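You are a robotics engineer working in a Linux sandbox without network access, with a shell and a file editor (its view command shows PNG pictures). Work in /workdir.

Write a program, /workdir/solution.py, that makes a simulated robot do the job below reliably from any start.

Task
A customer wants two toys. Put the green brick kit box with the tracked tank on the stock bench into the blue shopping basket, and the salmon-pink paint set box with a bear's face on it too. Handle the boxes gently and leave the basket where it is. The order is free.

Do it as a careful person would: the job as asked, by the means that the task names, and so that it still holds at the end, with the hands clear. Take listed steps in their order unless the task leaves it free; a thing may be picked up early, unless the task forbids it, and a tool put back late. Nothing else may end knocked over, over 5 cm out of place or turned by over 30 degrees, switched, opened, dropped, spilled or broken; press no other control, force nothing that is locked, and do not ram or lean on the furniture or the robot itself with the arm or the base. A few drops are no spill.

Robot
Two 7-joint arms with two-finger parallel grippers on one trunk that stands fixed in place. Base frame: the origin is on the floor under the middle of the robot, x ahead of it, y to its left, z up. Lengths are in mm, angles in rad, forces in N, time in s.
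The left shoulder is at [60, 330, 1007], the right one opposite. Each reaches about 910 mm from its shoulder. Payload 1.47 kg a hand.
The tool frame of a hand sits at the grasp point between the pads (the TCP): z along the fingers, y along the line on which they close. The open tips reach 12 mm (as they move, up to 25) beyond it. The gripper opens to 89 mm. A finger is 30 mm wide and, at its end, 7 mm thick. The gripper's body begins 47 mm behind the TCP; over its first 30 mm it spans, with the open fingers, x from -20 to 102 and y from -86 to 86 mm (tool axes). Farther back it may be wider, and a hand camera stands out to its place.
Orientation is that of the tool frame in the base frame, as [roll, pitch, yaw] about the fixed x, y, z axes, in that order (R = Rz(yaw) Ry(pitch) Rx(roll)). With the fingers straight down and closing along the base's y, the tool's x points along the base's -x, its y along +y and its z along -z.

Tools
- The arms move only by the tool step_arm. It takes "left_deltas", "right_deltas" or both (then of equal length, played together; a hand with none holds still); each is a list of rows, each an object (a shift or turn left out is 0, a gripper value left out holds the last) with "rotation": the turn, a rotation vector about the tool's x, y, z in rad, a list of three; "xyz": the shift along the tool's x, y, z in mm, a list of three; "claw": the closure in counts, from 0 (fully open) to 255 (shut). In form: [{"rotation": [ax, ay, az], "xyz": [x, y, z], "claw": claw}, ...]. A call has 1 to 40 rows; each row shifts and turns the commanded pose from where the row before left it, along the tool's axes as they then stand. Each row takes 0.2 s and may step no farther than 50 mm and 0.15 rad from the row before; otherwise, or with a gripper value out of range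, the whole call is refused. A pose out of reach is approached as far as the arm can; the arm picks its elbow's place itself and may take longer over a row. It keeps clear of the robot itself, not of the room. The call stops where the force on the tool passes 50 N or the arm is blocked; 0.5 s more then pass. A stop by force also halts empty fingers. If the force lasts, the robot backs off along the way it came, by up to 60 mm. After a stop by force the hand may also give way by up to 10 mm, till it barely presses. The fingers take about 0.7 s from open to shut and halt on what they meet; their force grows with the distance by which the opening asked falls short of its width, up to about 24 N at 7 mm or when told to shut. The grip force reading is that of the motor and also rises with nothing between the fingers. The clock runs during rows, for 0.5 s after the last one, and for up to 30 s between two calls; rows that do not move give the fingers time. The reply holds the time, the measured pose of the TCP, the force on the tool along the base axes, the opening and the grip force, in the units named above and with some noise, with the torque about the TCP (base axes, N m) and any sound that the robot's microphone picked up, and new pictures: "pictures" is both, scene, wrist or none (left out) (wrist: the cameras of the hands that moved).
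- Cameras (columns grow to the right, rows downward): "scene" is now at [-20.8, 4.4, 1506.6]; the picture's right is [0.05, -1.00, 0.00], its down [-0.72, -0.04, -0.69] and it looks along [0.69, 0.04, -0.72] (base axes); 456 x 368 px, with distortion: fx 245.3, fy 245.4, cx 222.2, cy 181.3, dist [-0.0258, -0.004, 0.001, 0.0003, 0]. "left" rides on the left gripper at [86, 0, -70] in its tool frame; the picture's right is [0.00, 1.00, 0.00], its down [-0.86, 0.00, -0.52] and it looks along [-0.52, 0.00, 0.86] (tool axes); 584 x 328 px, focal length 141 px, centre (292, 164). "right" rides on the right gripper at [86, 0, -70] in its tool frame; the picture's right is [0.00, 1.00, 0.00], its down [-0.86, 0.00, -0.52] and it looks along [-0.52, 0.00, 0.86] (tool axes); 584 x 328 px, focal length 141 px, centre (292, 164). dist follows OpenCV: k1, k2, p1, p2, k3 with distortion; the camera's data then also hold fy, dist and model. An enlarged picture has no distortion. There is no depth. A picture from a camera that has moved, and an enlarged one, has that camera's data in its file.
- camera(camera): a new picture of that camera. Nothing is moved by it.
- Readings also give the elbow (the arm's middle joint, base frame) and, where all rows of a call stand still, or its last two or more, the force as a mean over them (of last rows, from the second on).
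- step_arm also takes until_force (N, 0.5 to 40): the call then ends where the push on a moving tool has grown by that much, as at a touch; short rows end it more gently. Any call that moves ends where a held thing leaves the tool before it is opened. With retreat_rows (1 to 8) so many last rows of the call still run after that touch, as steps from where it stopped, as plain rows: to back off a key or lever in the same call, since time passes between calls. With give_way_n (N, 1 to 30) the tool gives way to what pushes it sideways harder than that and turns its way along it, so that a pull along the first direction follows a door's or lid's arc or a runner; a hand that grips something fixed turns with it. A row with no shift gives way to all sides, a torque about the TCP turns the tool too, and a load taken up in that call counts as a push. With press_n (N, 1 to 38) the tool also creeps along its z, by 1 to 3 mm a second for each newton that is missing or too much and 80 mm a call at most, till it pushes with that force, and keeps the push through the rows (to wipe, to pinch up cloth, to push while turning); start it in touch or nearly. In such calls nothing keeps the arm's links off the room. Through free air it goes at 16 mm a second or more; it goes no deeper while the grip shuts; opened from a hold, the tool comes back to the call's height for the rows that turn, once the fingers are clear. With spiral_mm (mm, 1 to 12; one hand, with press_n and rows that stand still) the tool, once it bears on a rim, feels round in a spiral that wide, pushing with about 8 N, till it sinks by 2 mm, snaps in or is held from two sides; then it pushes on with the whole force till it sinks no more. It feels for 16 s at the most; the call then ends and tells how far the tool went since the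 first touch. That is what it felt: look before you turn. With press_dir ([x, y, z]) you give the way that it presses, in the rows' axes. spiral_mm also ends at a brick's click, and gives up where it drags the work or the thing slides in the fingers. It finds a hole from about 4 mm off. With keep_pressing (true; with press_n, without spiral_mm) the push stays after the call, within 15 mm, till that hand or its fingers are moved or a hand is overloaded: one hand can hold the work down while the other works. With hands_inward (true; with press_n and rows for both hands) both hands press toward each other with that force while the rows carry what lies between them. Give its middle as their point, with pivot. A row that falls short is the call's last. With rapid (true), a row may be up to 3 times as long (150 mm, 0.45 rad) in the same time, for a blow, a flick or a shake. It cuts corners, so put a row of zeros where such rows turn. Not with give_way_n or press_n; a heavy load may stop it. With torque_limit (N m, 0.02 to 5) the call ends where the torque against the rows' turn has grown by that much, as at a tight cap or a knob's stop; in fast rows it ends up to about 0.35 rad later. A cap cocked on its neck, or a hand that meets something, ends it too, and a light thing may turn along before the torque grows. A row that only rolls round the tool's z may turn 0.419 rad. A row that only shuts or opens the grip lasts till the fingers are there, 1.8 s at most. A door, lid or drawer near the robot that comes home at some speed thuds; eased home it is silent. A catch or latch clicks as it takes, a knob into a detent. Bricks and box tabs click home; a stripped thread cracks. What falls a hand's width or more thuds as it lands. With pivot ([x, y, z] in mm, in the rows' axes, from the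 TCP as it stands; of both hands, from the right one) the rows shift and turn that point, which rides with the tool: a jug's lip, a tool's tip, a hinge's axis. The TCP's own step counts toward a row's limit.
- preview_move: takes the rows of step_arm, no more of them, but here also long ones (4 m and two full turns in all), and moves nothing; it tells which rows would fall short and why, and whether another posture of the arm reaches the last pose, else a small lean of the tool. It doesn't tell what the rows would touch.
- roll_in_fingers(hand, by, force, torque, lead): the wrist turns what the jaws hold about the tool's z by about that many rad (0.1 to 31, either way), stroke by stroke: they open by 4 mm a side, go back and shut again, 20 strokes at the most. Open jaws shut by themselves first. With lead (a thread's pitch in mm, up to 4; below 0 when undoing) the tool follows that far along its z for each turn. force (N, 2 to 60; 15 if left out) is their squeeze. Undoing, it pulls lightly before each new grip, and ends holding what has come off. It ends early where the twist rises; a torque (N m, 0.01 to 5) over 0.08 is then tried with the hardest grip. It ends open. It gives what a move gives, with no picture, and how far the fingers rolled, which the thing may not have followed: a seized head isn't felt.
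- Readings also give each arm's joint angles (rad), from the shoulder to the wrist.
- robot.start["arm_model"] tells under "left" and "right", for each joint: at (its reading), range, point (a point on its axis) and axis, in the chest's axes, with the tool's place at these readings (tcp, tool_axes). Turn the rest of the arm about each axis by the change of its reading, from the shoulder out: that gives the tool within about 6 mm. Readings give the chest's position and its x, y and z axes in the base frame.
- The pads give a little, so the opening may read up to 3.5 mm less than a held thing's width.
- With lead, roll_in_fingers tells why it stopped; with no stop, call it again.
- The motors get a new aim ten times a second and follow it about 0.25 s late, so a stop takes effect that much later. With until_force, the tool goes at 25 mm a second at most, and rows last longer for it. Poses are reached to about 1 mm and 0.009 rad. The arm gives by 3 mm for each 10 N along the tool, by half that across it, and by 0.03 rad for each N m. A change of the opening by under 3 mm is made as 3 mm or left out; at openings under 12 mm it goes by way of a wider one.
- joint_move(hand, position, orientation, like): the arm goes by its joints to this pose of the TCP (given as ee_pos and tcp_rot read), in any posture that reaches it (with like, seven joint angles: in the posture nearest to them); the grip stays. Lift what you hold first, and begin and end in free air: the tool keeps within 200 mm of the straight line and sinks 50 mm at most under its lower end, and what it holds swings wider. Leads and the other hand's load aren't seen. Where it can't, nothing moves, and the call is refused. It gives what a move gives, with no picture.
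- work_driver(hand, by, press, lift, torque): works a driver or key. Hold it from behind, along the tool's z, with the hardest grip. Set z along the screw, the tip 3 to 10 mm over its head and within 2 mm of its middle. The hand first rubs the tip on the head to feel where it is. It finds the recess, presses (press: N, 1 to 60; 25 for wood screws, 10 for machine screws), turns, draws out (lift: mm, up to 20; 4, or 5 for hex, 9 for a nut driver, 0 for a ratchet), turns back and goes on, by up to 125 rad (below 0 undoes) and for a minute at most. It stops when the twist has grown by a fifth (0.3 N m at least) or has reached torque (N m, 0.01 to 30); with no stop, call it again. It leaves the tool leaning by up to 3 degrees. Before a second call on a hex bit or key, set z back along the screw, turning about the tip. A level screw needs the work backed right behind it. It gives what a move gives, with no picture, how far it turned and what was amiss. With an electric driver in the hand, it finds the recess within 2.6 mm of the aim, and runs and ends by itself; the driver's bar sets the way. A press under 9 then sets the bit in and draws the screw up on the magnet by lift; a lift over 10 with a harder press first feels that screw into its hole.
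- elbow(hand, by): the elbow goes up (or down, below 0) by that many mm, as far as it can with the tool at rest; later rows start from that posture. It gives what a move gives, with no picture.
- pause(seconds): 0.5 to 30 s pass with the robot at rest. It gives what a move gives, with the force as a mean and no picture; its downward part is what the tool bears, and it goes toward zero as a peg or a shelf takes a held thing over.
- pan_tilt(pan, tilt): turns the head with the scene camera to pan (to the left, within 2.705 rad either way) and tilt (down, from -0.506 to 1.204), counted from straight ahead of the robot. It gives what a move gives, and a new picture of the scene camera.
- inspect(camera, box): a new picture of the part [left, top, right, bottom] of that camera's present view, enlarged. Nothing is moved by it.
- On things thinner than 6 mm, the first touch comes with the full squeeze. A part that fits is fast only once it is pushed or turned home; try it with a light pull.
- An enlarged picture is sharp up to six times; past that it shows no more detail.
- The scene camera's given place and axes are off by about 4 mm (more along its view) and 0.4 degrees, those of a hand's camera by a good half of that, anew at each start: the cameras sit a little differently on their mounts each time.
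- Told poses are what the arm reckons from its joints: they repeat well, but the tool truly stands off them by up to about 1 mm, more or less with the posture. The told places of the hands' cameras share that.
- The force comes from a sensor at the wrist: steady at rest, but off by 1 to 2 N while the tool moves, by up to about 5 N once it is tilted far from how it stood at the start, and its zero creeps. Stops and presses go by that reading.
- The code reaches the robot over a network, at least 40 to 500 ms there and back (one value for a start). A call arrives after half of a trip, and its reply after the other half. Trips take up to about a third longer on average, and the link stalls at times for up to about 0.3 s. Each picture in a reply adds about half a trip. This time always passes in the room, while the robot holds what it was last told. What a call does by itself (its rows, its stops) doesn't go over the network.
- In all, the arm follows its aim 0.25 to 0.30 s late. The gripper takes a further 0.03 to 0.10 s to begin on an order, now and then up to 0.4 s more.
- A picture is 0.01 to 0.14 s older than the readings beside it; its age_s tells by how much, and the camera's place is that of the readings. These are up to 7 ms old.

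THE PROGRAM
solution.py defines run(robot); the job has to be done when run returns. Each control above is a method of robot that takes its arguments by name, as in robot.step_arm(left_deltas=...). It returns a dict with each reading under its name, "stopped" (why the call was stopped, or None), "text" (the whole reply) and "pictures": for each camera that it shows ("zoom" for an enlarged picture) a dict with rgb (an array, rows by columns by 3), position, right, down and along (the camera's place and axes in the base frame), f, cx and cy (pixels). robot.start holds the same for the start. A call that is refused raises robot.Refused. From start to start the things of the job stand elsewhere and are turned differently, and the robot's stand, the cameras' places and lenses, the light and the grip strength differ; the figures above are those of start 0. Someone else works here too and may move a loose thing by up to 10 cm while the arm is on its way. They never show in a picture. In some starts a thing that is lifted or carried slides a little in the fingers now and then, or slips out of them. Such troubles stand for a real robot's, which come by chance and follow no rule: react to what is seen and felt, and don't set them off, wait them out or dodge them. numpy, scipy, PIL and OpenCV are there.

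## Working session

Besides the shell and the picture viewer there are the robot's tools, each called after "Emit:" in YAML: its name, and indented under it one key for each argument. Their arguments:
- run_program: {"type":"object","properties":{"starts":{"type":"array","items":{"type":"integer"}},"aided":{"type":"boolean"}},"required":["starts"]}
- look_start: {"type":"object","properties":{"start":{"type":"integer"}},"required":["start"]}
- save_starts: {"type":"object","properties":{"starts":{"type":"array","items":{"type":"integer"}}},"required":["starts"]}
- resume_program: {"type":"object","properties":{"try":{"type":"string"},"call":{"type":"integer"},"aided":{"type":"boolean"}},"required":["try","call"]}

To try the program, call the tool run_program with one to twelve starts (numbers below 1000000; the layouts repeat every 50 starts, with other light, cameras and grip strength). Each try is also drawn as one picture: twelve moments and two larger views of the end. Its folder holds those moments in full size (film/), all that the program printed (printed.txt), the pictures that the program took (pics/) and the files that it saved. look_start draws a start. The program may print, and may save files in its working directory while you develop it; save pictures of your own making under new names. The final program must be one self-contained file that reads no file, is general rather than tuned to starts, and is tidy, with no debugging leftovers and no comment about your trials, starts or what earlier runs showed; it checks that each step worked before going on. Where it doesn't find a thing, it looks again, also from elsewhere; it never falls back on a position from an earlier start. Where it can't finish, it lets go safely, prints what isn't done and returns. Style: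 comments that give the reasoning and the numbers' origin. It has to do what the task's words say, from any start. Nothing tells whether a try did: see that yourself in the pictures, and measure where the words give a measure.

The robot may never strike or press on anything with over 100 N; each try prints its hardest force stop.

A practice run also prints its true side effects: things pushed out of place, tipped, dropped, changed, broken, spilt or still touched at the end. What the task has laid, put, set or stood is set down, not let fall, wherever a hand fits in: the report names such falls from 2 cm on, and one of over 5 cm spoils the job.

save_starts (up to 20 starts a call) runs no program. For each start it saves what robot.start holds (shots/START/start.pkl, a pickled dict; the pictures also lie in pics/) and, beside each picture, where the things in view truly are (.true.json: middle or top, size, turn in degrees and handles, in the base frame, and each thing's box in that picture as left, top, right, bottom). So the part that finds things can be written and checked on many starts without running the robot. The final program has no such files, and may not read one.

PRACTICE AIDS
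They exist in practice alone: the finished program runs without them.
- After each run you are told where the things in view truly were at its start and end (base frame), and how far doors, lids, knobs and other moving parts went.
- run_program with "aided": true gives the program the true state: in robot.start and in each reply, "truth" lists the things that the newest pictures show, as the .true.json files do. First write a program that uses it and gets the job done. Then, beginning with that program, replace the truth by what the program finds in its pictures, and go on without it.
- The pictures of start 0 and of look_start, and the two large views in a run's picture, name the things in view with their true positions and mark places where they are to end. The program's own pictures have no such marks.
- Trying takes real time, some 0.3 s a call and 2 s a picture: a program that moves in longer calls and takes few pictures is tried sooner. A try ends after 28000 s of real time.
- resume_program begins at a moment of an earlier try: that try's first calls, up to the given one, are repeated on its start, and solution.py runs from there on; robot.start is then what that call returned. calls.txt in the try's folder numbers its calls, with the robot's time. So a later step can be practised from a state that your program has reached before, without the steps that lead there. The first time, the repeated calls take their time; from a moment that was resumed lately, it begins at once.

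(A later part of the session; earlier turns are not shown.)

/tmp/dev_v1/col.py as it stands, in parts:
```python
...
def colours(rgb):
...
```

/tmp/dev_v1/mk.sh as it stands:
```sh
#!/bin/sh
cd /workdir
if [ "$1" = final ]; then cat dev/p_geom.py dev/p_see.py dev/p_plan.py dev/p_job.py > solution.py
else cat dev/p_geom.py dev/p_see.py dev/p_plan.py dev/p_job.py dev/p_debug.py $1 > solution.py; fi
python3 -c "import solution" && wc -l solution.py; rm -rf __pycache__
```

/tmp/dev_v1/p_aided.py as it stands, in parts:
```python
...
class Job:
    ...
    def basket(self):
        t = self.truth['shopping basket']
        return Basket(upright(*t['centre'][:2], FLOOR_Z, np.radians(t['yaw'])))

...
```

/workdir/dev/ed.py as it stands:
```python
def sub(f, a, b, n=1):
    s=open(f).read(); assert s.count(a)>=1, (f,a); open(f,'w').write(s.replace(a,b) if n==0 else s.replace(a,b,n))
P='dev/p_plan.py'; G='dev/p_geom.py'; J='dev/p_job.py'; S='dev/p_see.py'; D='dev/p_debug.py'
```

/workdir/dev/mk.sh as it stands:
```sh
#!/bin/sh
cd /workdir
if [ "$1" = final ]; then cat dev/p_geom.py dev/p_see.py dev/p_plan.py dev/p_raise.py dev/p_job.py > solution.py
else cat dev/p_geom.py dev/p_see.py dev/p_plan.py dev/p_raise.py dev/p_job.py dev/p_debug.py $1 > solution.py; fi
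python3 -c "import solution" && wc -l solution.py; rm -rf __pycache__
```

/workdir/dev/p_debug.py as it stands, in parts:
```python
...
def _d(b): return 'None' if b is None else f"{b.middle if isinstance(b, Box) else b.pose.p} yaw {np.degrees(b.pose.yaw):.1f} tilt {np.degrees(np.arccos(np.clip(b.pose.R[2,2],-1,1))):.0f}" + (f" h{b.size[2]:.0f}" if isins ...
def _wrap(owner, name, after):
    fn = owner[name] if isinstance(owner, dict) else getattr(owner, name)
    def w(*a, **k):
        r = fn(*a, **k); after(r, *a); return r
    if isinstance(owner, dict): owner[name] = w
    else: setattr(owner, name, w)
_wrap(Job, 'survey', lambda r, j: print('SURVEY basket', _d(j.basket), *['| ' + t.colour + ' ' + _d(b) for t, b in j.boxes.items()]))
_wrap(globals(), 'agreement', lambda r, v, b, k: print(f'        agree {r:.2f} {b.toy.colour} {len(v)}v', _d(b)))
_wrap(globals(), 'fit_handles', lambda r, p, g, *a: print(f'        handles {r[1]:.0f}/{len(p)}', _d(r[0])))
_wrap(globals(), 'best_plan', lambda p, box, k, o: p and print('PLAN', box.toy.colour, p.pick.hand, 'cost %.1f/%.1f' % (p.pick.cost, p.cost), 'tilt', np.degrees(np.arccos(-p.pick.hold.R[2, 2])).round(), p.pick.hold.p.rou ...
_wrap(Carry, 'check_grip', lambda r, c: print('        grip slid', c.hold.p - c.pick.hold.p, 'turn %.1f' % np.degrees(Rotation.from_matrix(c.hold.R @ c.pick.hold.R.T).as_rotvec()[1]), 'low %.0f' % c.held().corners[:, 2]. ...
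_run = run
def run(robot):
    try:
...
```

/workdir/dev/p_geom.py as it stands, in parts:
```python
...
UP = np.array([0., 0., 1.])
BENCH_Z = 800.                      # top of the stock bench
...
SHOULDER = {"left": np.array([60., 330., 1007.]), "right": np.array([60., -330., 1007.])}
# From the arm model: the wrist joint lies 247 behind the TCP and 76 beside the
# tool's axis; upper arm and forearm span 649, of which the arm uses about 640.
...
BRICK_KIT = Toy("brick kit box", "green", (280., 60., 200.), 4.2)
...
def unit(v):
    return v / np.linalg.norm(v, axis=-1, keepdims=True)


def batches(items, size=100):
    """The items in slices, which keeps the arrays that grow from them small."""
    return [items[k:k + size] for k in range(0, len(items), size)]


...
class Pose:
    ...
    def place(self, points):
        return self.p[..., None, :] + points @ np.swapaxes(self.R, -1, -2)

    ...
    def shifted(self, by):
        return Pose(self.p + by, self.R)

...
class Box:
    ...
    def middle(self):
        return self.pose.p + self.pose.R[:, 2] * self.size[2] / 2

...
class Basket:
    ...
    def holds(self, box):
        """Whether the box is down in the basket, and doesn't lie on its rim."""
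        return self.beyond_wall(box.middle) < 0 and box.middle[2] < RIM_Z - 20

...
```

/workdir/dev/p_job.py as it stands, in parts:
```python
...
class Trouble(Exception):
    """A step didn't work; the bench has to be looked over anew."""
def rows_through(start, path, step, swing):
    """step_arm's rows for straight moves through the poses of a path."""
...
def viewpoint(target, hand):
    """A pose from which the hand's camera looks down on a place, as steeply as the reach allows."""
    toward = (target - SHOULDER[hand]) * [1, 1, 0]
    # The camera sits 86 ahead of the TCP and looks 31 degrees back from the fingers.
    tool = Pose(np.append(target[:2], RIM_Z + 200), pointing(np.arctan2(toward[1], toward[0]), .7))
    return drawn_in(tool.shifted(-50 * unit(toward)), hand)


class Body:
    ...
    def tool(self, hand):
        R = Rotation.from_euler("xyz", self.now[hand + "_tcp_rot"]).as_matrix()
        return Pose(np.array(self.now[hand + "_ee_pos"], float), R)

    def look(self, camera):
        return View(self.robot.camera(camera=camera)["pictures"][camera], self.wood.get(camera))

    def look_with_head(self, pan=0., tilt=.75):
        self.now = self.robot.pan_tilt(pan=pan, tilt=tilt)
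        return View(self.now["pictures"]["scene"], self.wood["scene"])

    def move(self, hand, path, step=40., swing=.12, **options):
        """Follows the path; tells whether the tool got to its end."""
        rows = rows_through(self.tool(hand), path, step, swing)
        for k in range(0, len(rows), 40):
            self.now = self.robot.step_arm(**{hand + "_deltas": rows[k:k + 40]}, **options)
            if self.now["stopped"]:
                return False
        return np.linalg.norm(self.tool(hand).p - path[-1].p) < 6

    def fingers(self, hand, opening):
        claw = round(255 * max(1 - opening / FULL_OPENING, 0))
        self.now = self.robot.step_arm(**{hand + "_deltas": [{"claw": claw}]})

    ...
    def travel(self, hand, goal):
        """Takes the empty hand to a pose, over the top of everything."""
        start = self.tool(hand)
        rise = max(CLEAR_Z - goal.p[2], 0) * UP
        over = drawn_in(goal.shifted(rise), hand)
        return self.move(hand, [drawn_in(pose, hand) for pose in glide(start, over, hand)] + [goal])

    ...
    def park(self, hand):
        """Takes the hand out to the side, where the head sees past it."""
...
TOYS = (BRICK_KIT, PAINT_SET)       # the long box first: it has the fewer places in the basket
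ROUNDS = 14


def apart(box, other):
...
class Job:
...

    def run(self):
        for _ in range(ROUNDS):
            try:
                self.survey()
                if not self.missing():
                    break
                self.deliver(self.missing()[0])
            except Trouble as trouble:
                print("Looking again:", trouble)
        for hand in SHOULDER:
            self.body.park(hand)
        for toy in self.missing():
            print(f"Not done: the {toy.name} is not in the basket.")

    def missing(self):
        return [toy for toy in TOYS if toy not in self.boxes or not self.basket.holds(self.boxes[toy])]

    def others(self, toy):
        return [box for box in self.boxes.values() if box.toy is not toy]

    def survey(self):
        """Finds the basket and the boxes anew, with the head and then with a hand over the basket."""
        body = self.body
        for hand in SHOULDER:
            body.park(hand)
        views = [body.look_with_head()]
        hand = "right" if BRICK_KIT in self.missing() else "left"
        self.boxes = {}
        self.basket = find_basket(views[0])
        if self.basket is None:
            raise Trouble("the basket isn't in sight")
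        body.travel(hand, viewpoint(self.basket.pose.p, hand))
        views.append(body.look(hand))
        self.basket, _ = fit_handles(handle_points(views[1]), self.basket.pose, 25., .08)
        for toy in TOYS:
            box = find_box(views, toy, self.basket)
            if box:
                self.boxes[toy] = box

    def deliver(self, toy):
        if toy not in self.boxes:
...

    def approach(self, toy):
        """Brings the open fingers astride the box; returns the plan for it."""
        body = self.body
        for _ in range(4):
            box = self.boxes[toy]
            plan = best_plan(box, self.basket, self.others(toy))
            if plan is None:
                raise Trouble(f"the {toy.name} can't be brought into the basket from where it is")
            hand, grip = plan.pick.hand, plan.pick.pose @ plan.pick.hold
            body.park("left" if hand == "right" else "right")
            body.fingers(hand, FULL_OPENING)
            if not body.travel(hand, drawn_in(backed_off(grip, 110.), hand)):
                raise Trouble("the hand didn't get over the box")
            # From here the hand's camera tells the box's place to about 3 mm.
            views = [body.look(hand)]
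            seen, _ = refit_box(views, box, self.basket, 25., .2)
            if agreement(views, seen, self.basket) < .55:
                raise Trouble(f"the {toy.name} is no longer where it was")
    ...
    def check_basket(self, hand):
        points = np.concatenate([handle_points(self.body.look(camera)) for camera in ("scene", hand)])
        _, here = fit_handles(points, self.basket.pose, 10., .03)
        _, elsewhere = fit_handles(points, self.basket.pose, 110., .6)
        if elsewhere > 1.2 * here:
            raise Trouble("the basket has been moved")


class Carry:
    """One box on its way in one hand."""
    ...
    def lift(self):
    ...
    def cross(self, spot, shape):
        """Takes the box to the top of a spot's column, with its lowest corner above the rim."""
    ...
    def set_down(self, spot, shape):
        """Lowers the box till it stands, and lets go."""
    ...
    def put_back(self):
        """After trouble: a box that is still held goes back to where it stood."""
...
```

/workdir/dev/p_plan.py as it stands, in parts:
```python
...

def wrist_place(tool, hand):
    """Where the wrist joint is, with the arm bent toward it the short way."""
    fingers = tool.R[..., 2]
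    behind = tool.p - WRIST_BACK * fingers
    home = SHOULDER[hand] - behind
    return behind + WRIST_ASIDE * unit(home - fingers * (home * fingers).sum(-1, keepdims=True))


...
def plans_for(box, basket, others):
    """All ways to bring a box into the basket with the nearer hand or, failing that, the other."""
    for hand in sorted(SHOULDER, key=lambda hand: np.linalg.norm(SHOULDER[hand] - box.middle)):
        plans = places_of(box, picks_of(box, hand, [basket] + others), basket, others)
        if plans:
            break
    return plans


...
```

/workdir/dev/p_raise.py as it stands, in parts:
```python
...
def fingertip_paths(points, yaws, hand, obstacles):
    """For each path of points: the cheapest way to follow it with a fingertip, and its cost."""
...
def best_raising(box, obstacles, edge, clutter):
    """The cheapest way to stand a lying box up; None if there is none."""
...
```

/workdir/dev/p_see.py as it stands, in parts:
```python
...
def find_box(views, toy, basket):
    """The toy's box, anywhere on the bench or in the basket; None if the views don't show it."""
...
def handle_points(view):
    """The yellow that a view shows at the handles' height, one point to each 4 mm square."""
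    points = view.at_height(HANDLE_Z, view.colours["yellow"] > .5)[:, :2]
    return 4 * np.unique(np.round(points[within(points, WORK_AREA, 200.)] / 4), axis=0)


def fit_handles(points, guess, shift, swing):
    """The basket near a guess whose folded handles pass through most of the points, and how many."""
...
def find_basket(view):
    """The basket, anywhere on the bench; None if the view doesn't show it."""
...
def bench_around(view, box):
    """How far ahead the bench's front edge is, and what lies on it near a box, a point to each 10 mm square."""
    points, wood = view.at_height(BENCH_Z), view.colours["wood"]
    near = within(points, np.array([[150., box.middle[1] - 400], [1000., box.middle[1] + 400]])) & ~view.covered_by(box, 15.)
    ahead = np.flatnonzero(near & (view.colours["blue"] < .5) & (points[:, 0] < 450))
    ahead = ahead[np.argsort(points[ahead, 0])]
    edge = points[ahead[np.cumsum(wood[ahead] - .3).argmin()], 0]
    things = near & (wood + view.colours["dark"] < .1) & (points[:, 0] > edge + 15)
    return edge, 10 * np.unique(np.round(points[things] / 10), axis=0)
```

```bash
cd /workdir; python3 - <<'E'
import sys; sys.path.insert(0,'dev')
from ed import *
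sub(S,"np.cumsum(wood[ahead] - .3).argmin()","np.cumsum((wood - .3 + .25 * view.colours[\"dark\"])[ahead]).argmin()")
s=open(J).read()
a=s.index('    def move(self'); b=s.index('    def fingers(')
s=s[:a]+'''    def look_from_above(self, place, hand=None):
        hand = hand or nearer_hand(place)
        self.park(OTHER_HAND[hand])
        self.travel(hand, viewpoint(place, hand))
        return self.look(hand)

    def move(self, hand, path, step=40., swing=.12, **options):
        """Follows the path; tells whether the tool got to its end."""
        for rows in batches(rows_through(self.tool(hand), path, step, swing), 40):
            self.now = self.robot.step_arm(**{hand + "_deltas": rows}, **options)
            if self.now["stopped"]:
                return False
        return np.linalg.norm(self.tool(hand).p - path[-1].p) < 6

    def shift_both(self, steps, **options):
        """Shifts both hands at once, each by its own row of steps; tells whether they got through."""
        rows = {hand + "_deltas": [{"xyz": (step @ self.tool(hand).R).tolist()} for step in steps[hand]] for hand in steps}
        self.now = self.robot.step_arm(**rows, **options)
        return not self.now["stopped"]

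'''+s[b:]
a=s.index('    def run(self):'); b=s.index('    def approach(')
s=s[:a]+'''    def run(self):
        for _ in range(ROUNDS):
            try:
                self.survey()
                if not self.missing():
                    break
                toy = self.missing()[0]
                if toy not in self.boxes:
                    raise Trouble(f"the {toy.name} isn't in sight")
                if self.boxes[toy].stands:
                    self.deliver(toy)
                else:
                    self.stand_up(toy)
            except Trouble as trouble:
                print("Looking again:", trouble)
        for hand in SHOULDER:
            self.body.park(hand)
        for toy in self.missing():
            print(f"Not done: the {toy.name} is not in the basket.")

    def missing(self):
        return [toy for toy in TOYS if toy not in self.boxes or not self.basket.holds(self.boxes[toy])]

    def others(self, toy):
        return [box for box in self.boxes.values() if box.toy is not toy]

    def survey(self):
        """Finds the basket and the boxes anew: with the head, then from above the basket and the next box."""
        body = self.body
        hand = "right" if BRICK_KIT in self.missing() else "left"
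        self.boxes = {}
        for side in SHOULDER:
            body.park(side)
        for pan in (0., .5, -.5):
            views = [body.look_with_head(pan)]
            self.basket = find_basket(views[0])
            if self.basket:
                break
        else:
            raise Trouble("the basket isn't in sight")
        views.append(body.look_from_above(self.basket.pose.p, hand))
        self.basket, _ = fit_handles(handle_points(views[1]), self.basket.pose, 25., .08)
        self.find(TOYS, views)
        for toy in self.missing()[:1]:
            places = [self.boxes[toy].middle] if toy in self.boxes else LOOKOUTS
            self.find([toy], views + [body.look_from_above(place) for place in places])

    def find(self, toys, views):
        found = {**self.boxes, **{toy: find_box(views, toy, self.basket) for toy in toys}}
        self.boxes = {toy: box for toy, box in found.items() if box}

    def stand_up(self, toy):
        """One step toward standing a fallen box up: drawing it to where both hands reach it, or raising it."""
        box = self.boxes[toy]
        view = self.body.look_from_above(np.array([380., box.middle[1], BENCH_Z]))
        plan = best_raising(box, [self.basket] + self.others(toy), *bench_around(view, box))
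        if plan is None:
            raise Trouble(f"the {toy.name} lies where it can't be stood up")
        if plan.shift.any():
            self.draw(box, plan.shift)
        else:
            self.swing(plan.paths)

    def draw(self, box, shift):
        body, hand = self.body, nearer_hand(box.middle)
        body.park(OTHER_HAND[hand])
        top = box.middle + box.size[1] / 2 * UP
        outward = np.arctan2(*(top - SHOULDER[hand])[1::-1])
        paths, cost = fingertip_paths((top + np.linspace(0, shift, 5))[None], outward + np.radians([-40, 0, 40]), hand, [self.basket] + self.others(box.toy))
        if not np.isfinite(cost[0]):
            raise Trouble(f"the {box.toy.name} lies out of reach")
        start = paths[0, 0]
        body.fingers(hand, 0.)
        body.travel(hand, start.shifted(60 * UP))
        body.move(hand, [start.shifted(-10 * UP)], until_force=4)
        press = dict(press_n=12, press_dir=(-UP @ start.R).tolist())
        body.move(hand, [body.tool(hand)] * 4, **press)
        body.move(hand, [body.tool(hand).shifted(shift)], step=10., **press)
        body.move(hand, [body.tool(hand).shifted(40 * UP)])

    def swing(self, paths):
        body = self.body
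        across = unit(paths["left"].p[0] - paths["right"].p[0])
        outward = {"left": across, "right": -across}
        for hand, path in paths.items():
            body.fingers(hand, 0.)
            start = path[0].shifted(20 * outward[hand])
            if not (body.travel(hand, start.shifted(70 * UP)) and body.move(hand, [start], until_force=4)):
                raise Trouble("a hand didn't get down beside the fallen box")
        pinch = dict(press_n=10, hands_inward=True)
        body.shift_both({hand: np.zeros((12, 3)) for hand in paths}, **pinch)
        body.shift_both({hand: np.repeat(np.diff(path.p, axis=0) / 3, 3, 0) for hand, path in paths.items()}, **pinch)
        body.shift_both({hand: [5 * outward[hand]] * 5 for hand in paths})

    def deliver(self, toy):
        plan = self.approach(toy)
        pick = plan.pick
        carry = Carry(self.body, pick, replace(self.boxes[toy], pose=pick.pose), self.basket)
        try:
            carry.lift()
            carry.cross(plan.pose, plan.shape)
            self.check_basket(pick.hand)
            carry.set_down(plan.pose, plan.shape)
        except Trouble:
            carry.put_back()
            raise
        self.boxes[toy] = replace(carry.box, pose=plan.pose)

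'''+s[b:]
s=s.replace('ROUNDS = 14\n','ROUNDS = 14\nLOOKOUTS = np.array([[x, y, BENCH_Z] for y in (-350., 350.) for x in (400., 800.)])\n')
s=s.replace('body.park("left" if hand == "right" else "right")','body.park(OTHER_HAND[hand])')
s=s.replace('''        self.park(OTHER_HAND[hand])
        self.travel(hand, viewpoint(place, hand))''','''        self.park(OTHER_HAND[hand])
        self.travel(hand, viewpoint(place, hand))''')
open(J,'w').write(s)
sub(G,'''# From the arm model''','''OTHER_HAND = {"left": "right", "right": "left"}
# From the arm model''')
sub(P,'''def wrist_place(''','''def nearer_hand(place):
    return "left" if place[1] > 0 else "right"


def wrist_place(''')
sub(P,'''    for hand in sorted(SHOULDER, key=lambda hand: np.linalg.norm(SHOULDER[hand] - box.middle)):''','''    for hand in (nearer_hand(box.middle), OTHER_HAND[nearer_hand(box.middle)]):''')
sub(D,"_run = run\n","""_wrap(globals(), 'best_raising', lambda p, box, o, edge, cl: print('PLAN raise', _d(box), 'edge %.0f' % edge, p and (p.shift, round(float(p.cost), 1), [np.degrees([q[0].yaw, np.arccos(-q.R[0, 2, 2])]).round().tolist() for q in p.paths.values()])))
_run = run
""")
sub(D,"""_wrap(globals(), 'agreement', lambda r, v, b, k: print""","""_wrap(globals(), 'agreement', lambda r, v, b, k: r > .2 and print""")
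sub(D,"""_wrap(globals(), 'fit_handles', lambda r, p, g, *a: print""","""_wrap(globals(), 'fit_handles', lambda r, p, g, *a: a[1] != np.pi / 6 and print""")
sub(J,"self.wood[\"scene\"])","self.wood.get(\"scene\"))")
E
cat > dev/x_few.py <<'E'

ROUNDS = 2
E
dev/mk.sh dev/x_few.py
```

```text
1243 solution.py
```

Emit:
resume_program:
  try: "013_start115"
  call: 56
  aided: true

```text
start 115: the program ran to its end; ended at 273 s after 44 calls; force stops 0; side effects: none; picture: runs/015_start115/film.png
truly, at the start (base frame, mm): brick kit box middle [663.0, -287.0, 900.0], turned 170.0 degrees; shopping basket middle [700.0, -50.0, 908.0], turned 0.0 degrees; craft kit box middle [481.0, 326.0, 905.0], turned 98.0 degrees; left basket handle middle [534.0, -50.0, 1021.0], turned to -0.0 degrees (shut 0.0, open 97.0)
truly, at the end (base frame, mm): brick kit box middle [694.0, -88.0, 903.0], turned -173.0 degrees; shopping basket middle [700.0, -50.0, 908.0], turned 0.0 degrees; craft kit box middle [425.0, 109.0, 880.0], turned -45.0 degrees
truly, parts that move: left basket handle turns from 0 (shut) to 97 (open) degrees: -0 at the start, -0 to -0 on the way, -0 at the end; right basket handle turns from 0 (shut) to 97 (open) degrees: -0 at the start, -0 to -0 on the way, -0 at the end; top bench drawer unit drawer slides from 0 (shut) to 475 (open) mm: 0 at the start, 0 to 0 on the way, 0 at the end; second bench drawer unit drawer slides from 0 (shut) to 475 (open) mm: 0 at the start, 0 to 0 on the way, 0 at the end
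```

```bash
cd /workdir; cat > dev/pr.sh <<'E'
#!/bin/bash
# printed log of a run, squeezed; args: run, first line, last line
grep -v '^ *$' runs/$1*/printed.txt | grep -v 'truth\|handles\| park<\|agree' | tr -s ' ' | sed 's/ el \[[^]]*\]//; s/<_run[^ ]*//; s/stopped in row/stop/; s/the force on the tool changed by as much as was asked.*/touch/' | cut -c1-170 | sed -n "${2:-1},${3:-200}p"
E
chmod +x dev/pr.sh; dev/pr.sh 015 1 36
```

```text
 2 125.5 r travel<look_from_above<sur [651, -65, 1229] F [-1.0, -0.6, -0.8] w 72.0 0.0 q7 0.1 
 5 137.3 l travel<look_from_above<sur [419, 386, 1230] F [-0.8, 0.3, -0.1] w 88.8 0.1 q7 -0.3 
SURVEY basket [700.7 -48.7 803. ] yaw -0.2 tilt 0 | green [693.3 -88.3 900. ] yaw 7.2 tilt 0 h200 | salmon [470.7 392. 826.5] yaw 52.6 tilt 90 h210
 7 144.7 l travel<look_from_above<sta [331, 383, 1230] F [-0.2, 0.6, 0.3] w 88.8 0.1 q7 -0.3 
PLAN raise [470.7 392. 826.5] yaw 52.6 tilt 90 h210 edge 356 (array([0., 0., 0.]), 0.5, [[-77.0, 20.0], [53.0, 35.0]])
 9 147.7 l fingers<swing<stand_up [331, 383, 1230] F [-0.4, 0.5, 0.2] w 0.0 22.6 q7 -0.3 
 10 153.1 l travel<swing<stand_up [459, 544, 914] F [0.1, -0.1, 0.3] w 0.0 22.9 q7 -2.2 
 11 156.5 l swing<stand_up [462, 542, 844] F [0.2, 0.3, 0.6] w 0.0 23.1 q7 -2.3 
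 12 158.7 r fingers<swing<stand_up [330, -520, 1270] F [-0.8, 0.0, -0.2] w 0.0 21.3 q7 -0.6 
 13 166.4 r travel<swing<stand_up [331, 339, 905] F [-0.8, -0.8, -1.0] w 0.0 21.5 q7 0.9 
 14 169.9 r swing<stand_up [332, 339, 836] F [-0.6, -0.8, -1.0] w 0.0 22.1 q7 1.0 
 15 172.9 l shift_both<swing<stand_up [452, 527, 846] F [4.9, 8.3, -1.0] w 0.0 22.8 q7 -2.3 
 15 172.9 r shift_both<swing<stand_up [341, 358, 838] F [-5.8, -9.2, 2.0] w 0.0 22.1 q7 1.0 
 16 180.7 l shift_both<swing<stand_up [619, 402, 1009] F [6.4, 8.2, 5.4] w 0.0 22.3 q7 -1.8 
 16 180.7 r shift_both<swing<stand_up [511, 230, 1000] F [-5.7, -6.9, 2.3] w 0.0 21.9 q7 0.3 
 17 182.3 l shift_both<swing<stand_up [632, 415, 1003] F [0.4, 0.5, 0.3] w 0.0 22.2 q7 -1.8 
 17 182.3 r shift_both<swing<stand_up [500, 210, 997] F [-0.7, -1.0, -0.8] w 0.0 21.7 q7 0.3 
 18 183.7 l withdraw<park<survey<w [629, 425, 1063] F [0.2, 0.3, 0.2] w 0.0 22.8 q7 -1.8 
 19 184.7 l withdraw<park<survey<w [630, 426, 1119] F [0.3, 0.4, 0.3] w 0.0 22.9 q7 -1.7 
 20 187.9 l travel<park<survey<w [330, 522, 1271] F [-0.1, 0.7, 0.3] w 0.0 22.7 q7 -0.6 
 22 190.7 r withdraw<park<survey<w [488, 195, 1053] F [-0.4, -1.0, -1.4] w 0.0 21.6 q7 0.2 
 23 191.7 r withdraw<park<survey<w [488, 194, 1120] F [-0.5, -0.7, -0.9] w 0.0 21.1 q7 0.1 
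 24 197.3 r travel<park<survey<w [332, -519, 1271] F [-0.4, 0.3, -0.1] w 0.0 21.1 q7 -0.5 
 27 204.2 l travel<look_from_above<sur [652, -20, 1230] F [-0.1, 0.0, 0.3] w 0.0 22.4 q7 0.2 
 29 226.9 l travel<look_from_above<sur [543, 306, 1230] F [-0.3, 0.2, -0.2] w 0.0 22.5 q7 -0.2 
SURVEY basket [699.3 -52.2 803. ] yaw 0.1 tilt 0 | green [694. -90.9 900. ] yaw 7.3 tilt 0 h200 | salmon [593.9 295.5 905. ] yaw 55.9 tilt 0 h210
PLAN salmon left cost 1.4/3.8 tilt 38.0 [ -0. 0. 197.] askew 0.0 [[0.0, 0.0, 0.0], [0.0, 0.0, 50.0]] [-59. 52.] 0.0
 31 251.8 l fingers<approach [543, 305, 1229] F [-0.2, 0.0, -0.1] w 88.8 0.1 q7 -0.2 
 32 255.0 l travel<approach [573, 266, 1101] F [-0.3, 0.3, 0.1] w 88.8 0.1 q7 1.3 
 34 256.3 l fingers<approach [573, 266, 1101] F [-0.2, 0.5, 0.0] w 76.7 0.0 q7 1.3 
 35 257.3 l approach [582, 278, 1058] F [-0.5, 0.3, 0.2] w 76.7 0.1 q7 1.3 
 36 260.5 l approach [594, 296, 998] F [-0.4, 0.7, -0.2] w 76.7 0.0 q7 1.4 
 38 262.5 l fingers<lift [594, 296, 998] F [-0.3, 0.5, 0.2] w 52.9 27.0 q7 1.4 
 grip slid [0. 0. 0.] turn 0.0 low 801 [594.4 295.3 905.9] yaw 55.6 tilt 0 h210
 40 264.0 l lift [594, 296, 1012] F [-0.5, 0.1, -2.5] w 52.4 26.9 q7 1.4 
 41 268.2 l lift [595, 297, 1262] F [-0.3, 0.5, -2.5] w 52.4 27.0 q7 1.0 
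```

```bash
cd /workdir; dev/pr.sh 015 37 50; cat runs/015_start115/calls.txt | sed -n '45,58p' | cut -c1-100
```

```text
 grip slid [0. 0. 0.] turn 0.0 low 1065 [ 595. 297. 1169.8] yaw 55.6 tilt 0 h210
 43 270.3 l cross [595, 221, 1268] F [-0.1, 0.2, 0.2] w 0.0 21.9 q7 0.9 stop 6 (left hand): the held thing left the tool; the commanded pose is now the measured one
Looking again: the paint set box slipped out
 44 273.4 l park [329, 520, 1270] F [0.0, 0.0, 0.2] w 0.0 22.4 q7 -0.7 
Not done: the paint set box is not in the basket.
45 92.7 s camera
46 97.0 s step_arm
47 99.5 s pause
48 102.2 s joint_move
49 103.3 s pan_tilt
50 108.6 s step_arm
51 108.7 s camera
52 111.5 s joint_move
53 116.0 s step_arm
54 116.1 s camera
55 118.8 s joint_move
56 118.9 s camera
57 120.1 s pan_tilt
58 125.5 s step_arm
```

View /workdir/runs/015_start115/film.png

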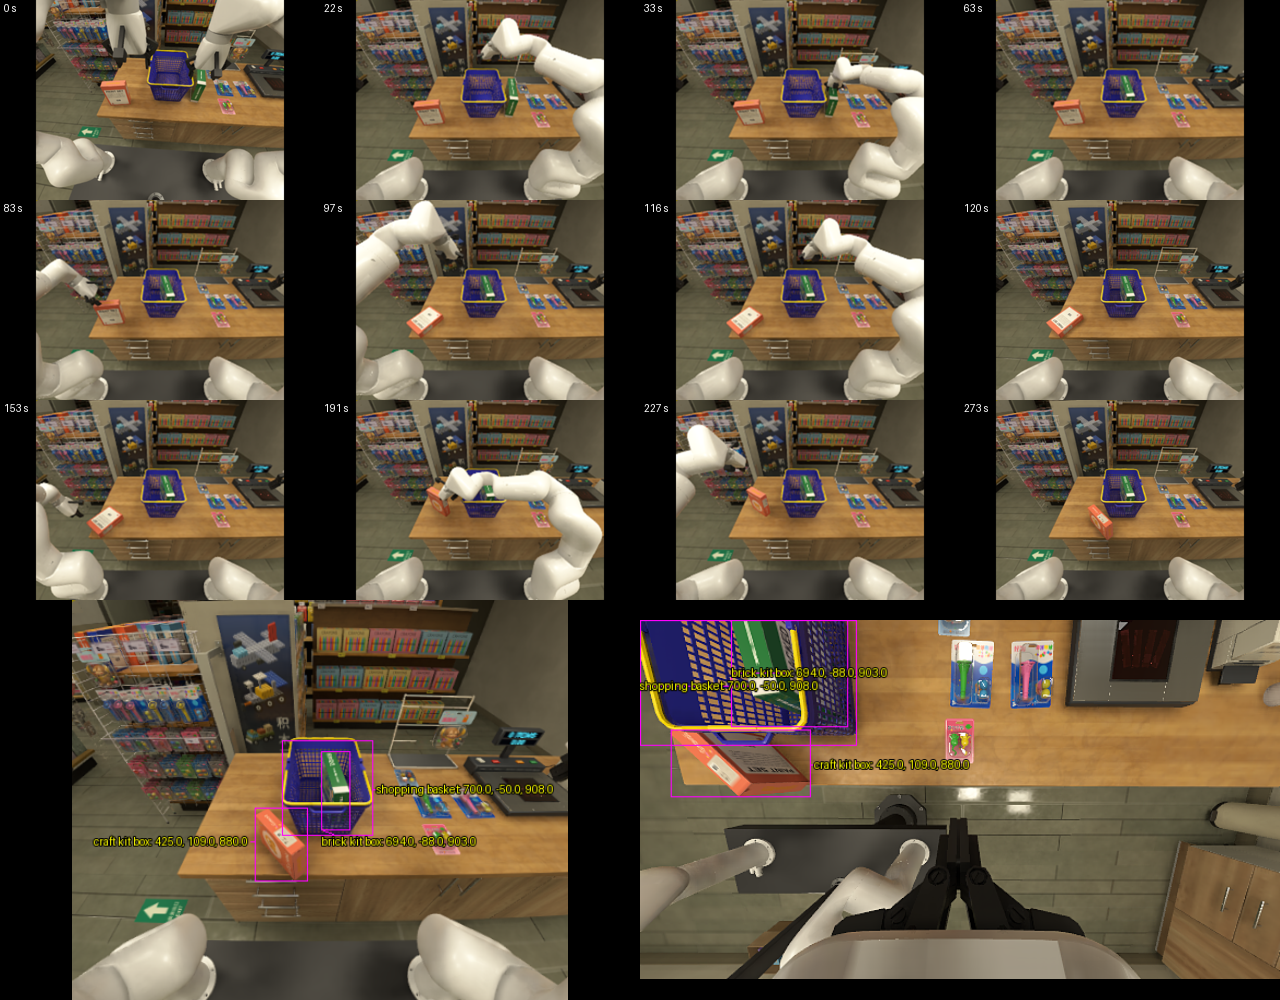

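```bash
cd /workdir; sed -i 's/ROUNDS = 2/ROUNDS = 7/' dev/x_few.py; dev/mk.sh dev/x_few.py
```

```text
1243 solution.py
```

Emit:
resume_program:
  try: "013_start112"
  call: 31
  aided: true

```text
start 112: the program ran to its end; ended at 716 s after 140 calls; force stops 1, the hardest at 64 N; side effects: kit tank was dropped, not set down; brick kit box was let fall 28 cm into its place; picture: runs/016_start112/film.png
truly, at the start (base frame, mm): brick kit box middle [401.0, -437.0, 900.0], turned -8.0 degrees; shopping basket middle [559.0, -58.0, 908.0], turned 4.0 degrees; craft kit box middle [441.0, 206.0, 905.0], turned -141.0 degrees; left basket handle middle [394.0, -70.0, 1021.0], turned to -0.0 degrees (shut 0.0, open 97.0)
truly, at the end (base frame, mm): brick kit box middle [513.0, -367.0, 830.0], turned 14.0 degrees; shopping basket middle [573.0, -57.0, 908.0], turned 6.0 degrees; craft kit box middle [441.0, 206.0, 905.0], turned -141.0 degrees
truly, parts that move: left basket handle turns from 0 (shut) to 97 (open) degrees: -0 at the start, -0 to -0 on the way, -0 at the end; right basket handle turns from 0 (shut) to 97 (open) degrees: -0 at the start, -0 to -0 on the way, -0 at the end; left bench cupboard door turns from 0 (shut) to 108 (open) degrees: 0 at the start, 0 to 0 on the way, 0 at the end; top bench drawer unit drawer slides from 0 (shut) to 475 (open) mm: 0 at the start, 0 to 0 on the way, 0 at the end
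```

Emit:
resume_program:
  try: "012_start101"
  call: 31
  aided: true

```text
start 101: the program ran to its end; ended at 415 s after 101 calls; force stops 0; side effects: hand pink was pushed out of place; pipe green was pushed out of place; kit tank was dropped, not set down; picture: runs/017_start101/film.png
truly, at the start (base frame, mm): brick kit box middle [843.0, -351.0, 900.0], turned 164.0 degrees; shopping basket middle [526.0, -27.0, 908.0], turned 178.0 degrees; craft kit box middle [464.0, 338.0, 905.0], turned -14.0 degrees; right basket handle middle [360.0, -20.0, 1021.0], turned to -0.0 degrees (shut 0.0, open 97.0); left basket handle middle [692.0, -34.0, 1021.0], turned to -0.0 degrees (shut 0.0, open 97.0); sticky hand toy middle [455.0, -520.0, 814.0], turned -90.0 degrees
truly, at the end (base frame, mm): brick kit box middle [409.0, -460.0, 855.0], turned 175.0 degrees; shopping basket middle [529.0, -27.0, 908.0], turned 178.0 degrees; craft kit box middle [464.0, 338.0, 905.0], turned -14.0 degrees
truly, parts that move: right basket handle turns from 0 (shut) to 97 (open) degrees: -0 at the start, -0 to -0 on the way, -0 at the end; left basket handle turns from 0 (shut) to 97 (open) degrees: -0 at the start, -0 to -0 on the way, -0 at the end
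```

Emit:
resume_program:
  try: "013_start116"
  call: 91
  aided: true

```text
start 116: the program ran to its end; ended at 331 s after 32 calls; force stops 0; side effects: kit tank was dropped, not set down; brick kit box was let fall 24 cm into its place; picture: runs/018_start116/film.png
truly, at the start (base frame, mm): brick kit box middle [561.0, -201.0, 900.0], turned -13.0 degrees; shopping basket middle [397.0, 170.0, 908.0], turned -87.0 degrees; craft kit box middle [754.0, 319.0, 905.0], turned -67.0 degrees; right basket handle middle [407.0, 4.0, 1021.0], turned to -0.0 degrees (shut 0.0, open 97.0); left basket handle middle [387.0, 335.0, 1021.0], turned to -0.0 degrees (shut 0.0, open 97.0)
truly, at the end (base frame, mm): brick kit box middle [351.0, 217.0, 935.0], turned 6.0 degrees; shopping basket middle [395.0, 165.0, 908.0], turned -86.0 degrees; craft kit box middle [406.0, 68.0, 908.0], turned 3.0 degrees; left basket handle middle [385.0, 331.0, 1021.0], turned to -0.0 degrees (shut 0.0, open 97.0)
truly, parts that move: right basket handle turns from 0 (shut) to 97 (open) degrees: -0 at the start, -0 to -0 on the way, -0 at the end; left basket handle turns from 0 (shut) to 97 (open) degrees: -0 at the start, -0 to -0 on the way, -0 at the end; top bench drawer unit drawer slides from 0 (shut) to 475 (open) mm: 0 at the start, 0 to 0 on the way, 0 at the end
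```

```bash
cd /workdir; for r in 016 017 018; do echo == $r; dev/pr.sh $r | grep 'SURVEY\|PLAN\|swing\|draw\|Look\|Not\|Error\|set_down' | grep -v 'travel\|fingers' | cut -c1-190; done
```

```text
== 016
SURVEY basket [559.5 -58.8 803. ] yaw 4.8 tilt 0 | green [ 514.8 -370.9 830. ] yaw 14.1 tilt 90 h200 | salmon [444.1 201.3 905. ] yaw 39.3 tilt 0 h210
PLAN raise [ 514.8 -370.9 830. ] yaw 14.1 tilt 90 h200 edge 249 (array([0., 0., 0.]), 1.7, [[-26.0, 35.0], [54.0, 20.0]])
Looking again: a hand didn't get down beside the fallen box
 10 135.5 l withdraw<park<survey<w [350, -280, 991] F [-0.1, -0.2, 0.6] w 0.0 0.0 q7 0.4 stop 1 (left hand): the arm was blocked (arm near the robot's body); the commande
 11 137.0 l withdraw<park<survey<w [332, -272, 1120] F [0.2, 0.0, 0.6] w 0.0 0.0 q7 0.4 
SURVEY basket [563.5 -57.1 803. ] yaw 5.3 tilt 0 | green [ 514.6 -371.4 830. ] yaw 14.1 tilt 90 h200 | salmon [444.6 201.2 905. ] yaw 39.7 tilt 0 h210
PLAN raise [ 514.6 -371.4 830. ] yaw 14.1 tilt 90 h200 edge 249 (array([0., 0., 0.]), 1.6, [[-26.0, 35.0], [54.0, 20.0]])
 24 211.6 l swing<stand_up [350, -271, 840] F [0.1, 0.0, 0.9] w 0.0 0.1 q7 0.3 
 27 220.9 r swing<stand_up [420, -534, 854] F [0.1, -0.2, 0.1] w 0.0 22.9 q7 -2.0 stop 2 (right hand): touch
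Looking again: a hand didn't get down beside the fallen box
 28 222.4 l withdraw<park<survey<w [334, -263, 897] F [0.3, -0.3, 0.8] w 0.0 0.1 q7 0.4 
 29 224.3 l withdraw<park<survey<w [334, -263, 1120] F [0.6, 0.2, 0.6] w 0.0 0.0 q7 0.5 
 32 232.7 r withdraw<park<survey<w [414, -543, 913] F [-0.2, -0.4, -0.5] w 0.0 22.8 q7 -1.8 
 33 234.6 r withdraw<park<survey<w [413, -543, 1120] F [-0.2, -0.3, -0.4] w 0.0 22.7 q7 -1.6 
SURVEY basket [564.7 -59.6 803. ] yaw 4.9 tilt 0 | green [ 515. -371. 830.] yaw 13.7 tilt 90 h200 | salmon [442.7 201.4 905. ] yaw 39.6 tilt 0 h210
PLAN raise [ 515. -371. 830.] yaw 13.7 tilt 90 h200 edge 251 (array([0., 0., 0.]), 1.8, [[-26.0, 35.0], [54.0, 20.0]])
 45 304.4 l swing<stand_up [350, -271, 840] F [0.0, -0.1, 1.0] w 0.0 0.1 q7 0.3 
 48 313.2 r swing<stand_up [420, -532, 854] F [-0.3, 0.1, 0.3] w 0.0 22.6 q7 -2.0 stop 2 (right hand): touch
Looking again: a hand didn't get down beside the fallen box
 49 314.7 l withdraw<park<survey<w [334, -262, 897] F [0.0, 0.1, 0.8] w 0.0 0.0 q7 0.4 
 50 316.7 l withdraw<park<survey<w [334, -262, 1121] F [0.3, -0.1, 0.7] w 0.0 0.1 q7 0.4 
 53 325.4 r withdraw<park<survey<w [412, -541, 913] F [-0.3, 0.1, 0.0] w 0.0 23.3 q7 -1.8 
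 54 327.3 r withdraw<park<survey<w [412, -541, 1120] F [-0.2, 0.0, -0.1] w 0.0 22.5 q7 -1.6 
SURVEY basket [573.5 -58.6 803. ] yaw 5.5 tilt 0 | green [ 514.9 -370.7 830. ] yaw 13.6 tilt 90 h200 | salmon [443.5 201.5 905. ] yaw 39.3 tilt 0 h210
PLAN raise [ 514.9 -370.7 830. ] yaw 13.6 tilt 90 h200 edge 251 (array([0., 0., 0.]), 2.0, [[-26.0, 35.0], [54.0, 20.0]])
 66 398.1 l swing<stand_up [351, -269, 840] F [0.4, -0.2, 1.0] w 0.0 0.0 q7 0.3 
 69 407.7 r swing<stand_up [418, -532, 854] F [-0.4, 0.2, 0.9] w 0.0 23.2 q7 -2.0 stop 2 (right hand): touch
Looking again: a hand didn't get down beside the fallen box
 70 409.7 l withdraw<park<survey<w [334, -262, 897] F [0.3, 0.1, 0.9] w 0.0 0.0 q7 0.4 
 71 411.7 l withdraw<park<survey<w [334, -262, 1121] F [0.4, 0.0, 1.0] w 0.0 0.1 q7 0.4 
 74 420.1 r withdraw<park<survey<w [412, -540, 914] F [-0.1, -0.3, 0.0] w 0.0 23.0 q7 -1.8 
 75 421.9 r withdraw<park<survey<w [413, -540, 1119] F [0.3, 0.1, -0.3] w 0.0 22.7 q7 -1.6 
SURVEY basket [573.3 -58.4 803. ] yaw 5.5 tilt 0 | green [ 515.2 -371. 830. ] yaw 14.0 tilt 90 h200 | salmon [444. 202.5 905. ] yaw 39.7 tilt 0 h210
PLAN raise [ 515.2 -371. 830. ] yaw 14.0 tilt 90 h200 edge 251 (array([0., 0., 0.]), 1.9, [[-26.0, 35.0], [54.0, 20.0]])
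 87 493.7 l swing<stand_up [350, -270, 840] F [0.5, 0.3, 0.7] w 0.0 0.0 q7 0.3 
 90 502.5 r swing<stand_up [420, -534, 854] F [-0.3, -0.3, 1.0] w 0.0 21.7 q7 -2.0 stop 2 (right hand): touch
Looking again: a hand didn't get down beside the fallen box
 91 504.1 l withdraw<park<survey<w [334, -262, 897] F [0.3, 0.3, 1.0] w 0.0 0.0 q7 0.4 
 92 505.9 l withdraw<park<survey<w [334, -262, 1120] F [0.3, 0.0, 0.7] w 0.0 0.0 q7 0.5 
 95 514.6 r withdraw<park<survey<w [414, -542, 913] F [0.1, 0.1, -0.1] w 0.0 22.7 q7 -1.8 
 96 516.5 r withdraw<park<survey<w [415, -541, 1120] F [0.1, -0.2, 0.1] w 0.0 22.5 q7 -1.6 
SURVEY basket [573.2 -58.3 803. ] yaw 5.5 tilt 0 | green [ 515.3 -371.3 830. ] yaw 13.9 tilt 90 h200 | salmon [444. 201.7 905. ] yaw 38.4 tilt 0 h210
PLAN raise [ 515.3 -371.3 830. ] yaw 13.9 tilt 90 h200 edge 251 (array([0., 0., 0.]), 1.9, [[-26.0, 35.0], [54.0, 20.0]])
108 592.0 l swing<stand_up [351, -271, 840] F [0.4, -0.1, 0.9] w 0.0 0.1 q7 0.3 
111 600.8 r swing<stand_up [420, -534, 854] F [-0.4, 0.0, 0.8] w 0.0 22.5 q7 -2.0 stop 2 (right hand): touch
Looking again: a hand didn't get down beside the fallen box
112 602.8 l withdraw<park<survey<w [335, -263, 897] F [0.9, -0.3, 0.6] w 0.0 0.0 q7 0.4 
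113 604.8 l withdraw<park<survey<w [335, -264, 1121] F [0.6, -0.4, 0.9] w 0.0 0.0 q7 0.4 
116 613.2 r withdraw<park<survey<w [413, -542, 914] F [0.0, -0.3, 0.6] w 0.0 22.6 q7 -1.8 
117 615.1 r withdraw<park<survey<w [415, -542, 1120] F [0.0, -0.1, -0.2] w 0.0 22.6 q7 -1.6 
SURVEY basket [573.1 -58.6 803. ] yaw 5.5 tilt 0 | green [ 514.5 -370.8 830. ] yaw 14.0 tilt 90 h200 | salmon [443.8 202.4 905. ] yaw 40.3 tilt 0 h210
PLAN raise [ 514.5 -370.8 830. ] yaw 14.0 tilt 90 h200 edge 251 (array([0., 0., 0.]), 2.0, [[-26.0, 35.0], [54.0, 20.0]])
129 688.2 l swing<stand_up [350, -271, 841] F [0.7, -0.2, 0.6] w 0.0 0.0 q7 0.3 
132 697.7 r swing<stand_up [418, -534, 854] F [-0.6, 0.0, 1.5] w 0.0 23.0 q7 -2.0 stop 2 (right hand): touch
Looking again: a hand didn't get down beside the fallen box
133 699.4 l withdraw<park [334, -262, 898] F [1.0, -0.5, 0.5] w 0.0 0.2 q7 0.4 
134 701.3 l withdraw<park [334, -263, 1120] F [0.9, -0.1, 0.8] w 0.0 0.1 q7 0.4 
137 709.9 r withdraw<park [412, -541, 914] F [0.1, 0.0, 0.0] w 0.0 22.4 q7 -1.8 
138 711.8 r withdraw<park [413, -543, 1119] F [0.5, -0.5, -0.2] w 0.0 22.8 q7 -1.6 
Not done: the brick kit box is not in the basket.
Not done: the paint set box is not in the basket.
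== 017
SURVEY basket [528.4 -27.4 803. ] yaw -2.7 tilt 0 | green [ 621.5 -438.9 854.5] yaw -8.8 tilt 105 h200 | salmon [466.8 337.2 905. ] yaw -12.7 tilt 0 h210
PLAN raise [ 621.5 -438.9 854.5] yaw -8.8 tilt 105 h200 edge 305 (array([-210., -30., 0.]), 9.4, [[-49.0, 50.0], [56.0, 20.0]])
 10 128.2 r draw<stand_up [602, -451, 922] F [-0.2, -0.1, 0.2] w 0.0 16.5 q7 -1.0 stop 2 (right hand): touch
 11 129.7 r draw<stand_up [603, -450, 919] F [-4.0, 1.4, 12.7] w 0.0 16.3 q7 -1.0 
 12 134.8 r draw<stand_up [396, -480, 919] F [5.5, 1.9, 11.1] w 0.0 16.7 q7 -1.4 
 13 135.9 r draw<stand_up [392, -478, 951] F [0.0, -0.1, 0.5] w 0.0 16.1 q7 -1.3 
 14 137.6 r withdraw<park<survey<w [383, -484, 1010] F [0.2, 0.1, -0.3] w 0.0 16.1 q7 -1.3 
 15 138.9 r withdraw<park<survey<w [384, -483, 1119] F [-0.1, -0.5, -0.5] w 0.0 16.0 q7 -1.2 
SURVEY basket [528.3 -27.3 803. ] yaw -2.7 tilt 0 | green [ 416.5 -496.1 830. ] yaw -3.9 tilt 90 h200 | salmon [464.8 338.9 905. ] yaw -15.5 tilt 0 h210
PLAN raise [ 416.5 -496.1 830. ] yaw -3.9 tilt 90 h200 edge 302 (array([0., 0., 0.]), 1.8, [[-69.0, 50.0], [61.0, 20.0]])
Looking again: a hand didn't get down beside the fallen box
 27 177.6 l withdraw<park<survey<w [289, -320, 986] F [-0.1, 0.1, -0.6] w 0.0 16.3 q7 0.7 
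 28 179.1 l withdraw<park<survey<w [291, -319, 1121] F [0.1, -0.4, -0.4] w 0.0 16.3 q7 0.3 
SURVEY basket [529.5 -27.3 803. ] yaw -2.7 tilt 0 | green [ 418.5 -495.5 830. ] yaw -3.5 tilt 90 h200 | salmon [466.5 338. 905. ] yaw -13.3 tilt 0 h210
PLAN raise [ 418.5 -495.5 830. ] yaw -3.5 tilt 90 h200 edge 302 (array([0., 0., 0.]), 1.8, [[-69.0, 50.0], [61.0, 20.0]])
Looking again: a hand didn't get down beside the fallen box
 41 222.4 l withdraw<park<survey<w [294, -320, 986] F [-0.5, -0.6, -0.7] w 0.0 16.5 q7 0.7 
 42 223.9 l withdraw<park<survey<w [295, -320, 1120] F [-0.2, -0.2, -0.6] w 0.0 16.5 q7 0.3 
SURVEY basket [531. -27.4 803. ] yaw -2.5 tilt 0 | green [ 415.4 -493.8 830. ] yaw -3.9 tilt 90 h200 | salmon [465.2 338.7 905. ] yaw -15.6 tilt 0 h210
PLAN raise [ 415.4 -493.8 830. ] yaw -3.9 tilt 90 h200 edge 302 (array([0., 0., 0.]), 1.8, [[-44.0, 50.0], [36.0, 20.0]])
Looking again: a hand didn't get down beside the fallen box
 55 267.4 l withdraw<park<survey<w [271, -329, 996] F [-0.3, -0.4, -0.6] w 0.0 16.6 q7 1.5 
 56 268.9 l withdraw<park<survey<w [271, -330, 1121] F [0.3, -0.3, -0.9] w 0.0 16.5 q7 1.2 
SURVEY basket [531.1 -27.2 803. ] yaw -2.5 tilt 0 | green [ 417.4 -490.6 830. ] yaw -1.6 tilt 90 h200 | salmon [466.9 337.7 905. ] yaw -14.7 tilt 0 h210
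PLAN raise [ 417.4 -490.6 830. ] yaw -1.6 tilt 90 h200 edge 301 (array([0., 0., 0.]), 1.6, [[-42.0, 50.0], [38.0, 20.0]])
Looking again: a hand didn't get down beside the fallen box
 69 311.6 l withdraw<park<survey<w [275, -341, 978] F [-0.1, -0.3, -0.8] w 0.0 15.9 q7 1.6 left hand out of reach, approached as far as the arm can: row 3 (row 3: the arm
 70 313.0 l withdraw<park<survey<w [264, -332, 1120] F [0.7, 0.0, -1.4] w 0.0 16.4 q7 1.2 
SURVEY basket [531.1 -27.3 803. ] yaw -2.6 tilt 0 | green [ 418.8 -494.8 830. ] yaw -2.4 tilt 90 h200 | salmon [466.2 339.6 905. ] yaw -16.0 tilt 0 h210
PLAN raise [ 418.8 -494.8 830. ] yaw -2.4 tilt 90 h200 edge 301 (array([0., 0., 0.]), 1.8, [[-42.0, 50.0], [38.0, 20.0]])
Looking again: a hand didn't get down beside the fallen box
 83 357.4 l withdraw<park<survey<w [270, -335, 1002] F [-0.1, -0.5, -0.9] w 0.0 16.1 q7 1.5 
 84 358.9 l withdraw<park<survey<w [270, -336, 1121] F [-0.1, -0.2, -0.9] w 0.0 16.2 q7 1.2 
SURVEY basket [530.9 -27.3 803. ] yaw -2.5 tilt 0 | green [ 417.2 -490.8 830. ] yaw -1.4 tilt 90 h200 | salmon [465.8 338.5 905. ] yaw -14.7 tilt 0 h210
PLAN raise [ 417.2 -490.8 830. ] yaw -1.4 tilt 90 h200 edge 302 (array([0., 0., 0.]), 1.6, [[-66.0, 50.0], [39.0, 20.0]])
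Looking again: a hand didn't get down beside the fallen box
 97 403.9 l withdraw<park [285, -321, 975] F [-0.5, -0.4, -0.4] w 0.0 16.5 q7 0.7 
 98 405.6 l withdraw<park [284, -321, 1121] F [-0.4, -0.7, -1.0] w 0.0 16.1 q7 0.3 
Not done: the brick kit box is not in the basket.
Not done: the paint set box is not in the basket.
== 018
SURVEY basket [394.2 162.8 803. ] yaw -86.6 tilt 0 | green [353.2 218.5 930.4] yaw 93.7 tilt 36 h280 | salmon [754.9 317.6 905. ] yaw -66.3 tilt 0 h210
PLAN salmon left cost 2.5/3.0 tilt 38.0 [ -0. 0. 197.] askew 0.0 [[0.0, 0.0, 150.0], [0.0, 0.0, 0.0]] [95. 5.] 90.0
 23 306.2 l set_down [405, 68, 1004] F [-0.4, 0.6, -2.1] w 52.3 27.5 q7 0.2 stop 10 (left hand): touch
 25 309.3 l withdraw<let_go<set_down [386, 67, 1060] F [0.0, 0.4, 0.2] w 64.8 0.2 q7 0.2 
 26 310.6 l withdraw<let_go<set_down [385, 67, 1121] F [-0.2, 0.4, 0.3] w 64.8 0.0 q7 0.2 
SURVEY basket [396.3 167.9 803. ] yaw -86.3 tilt 0 | green [350.6 217.3 932.1] yaw -85.0 tilt 35 h280 | salmon [405.6 69.5 905. ] yaw 4.1 tilt 0 h210
```

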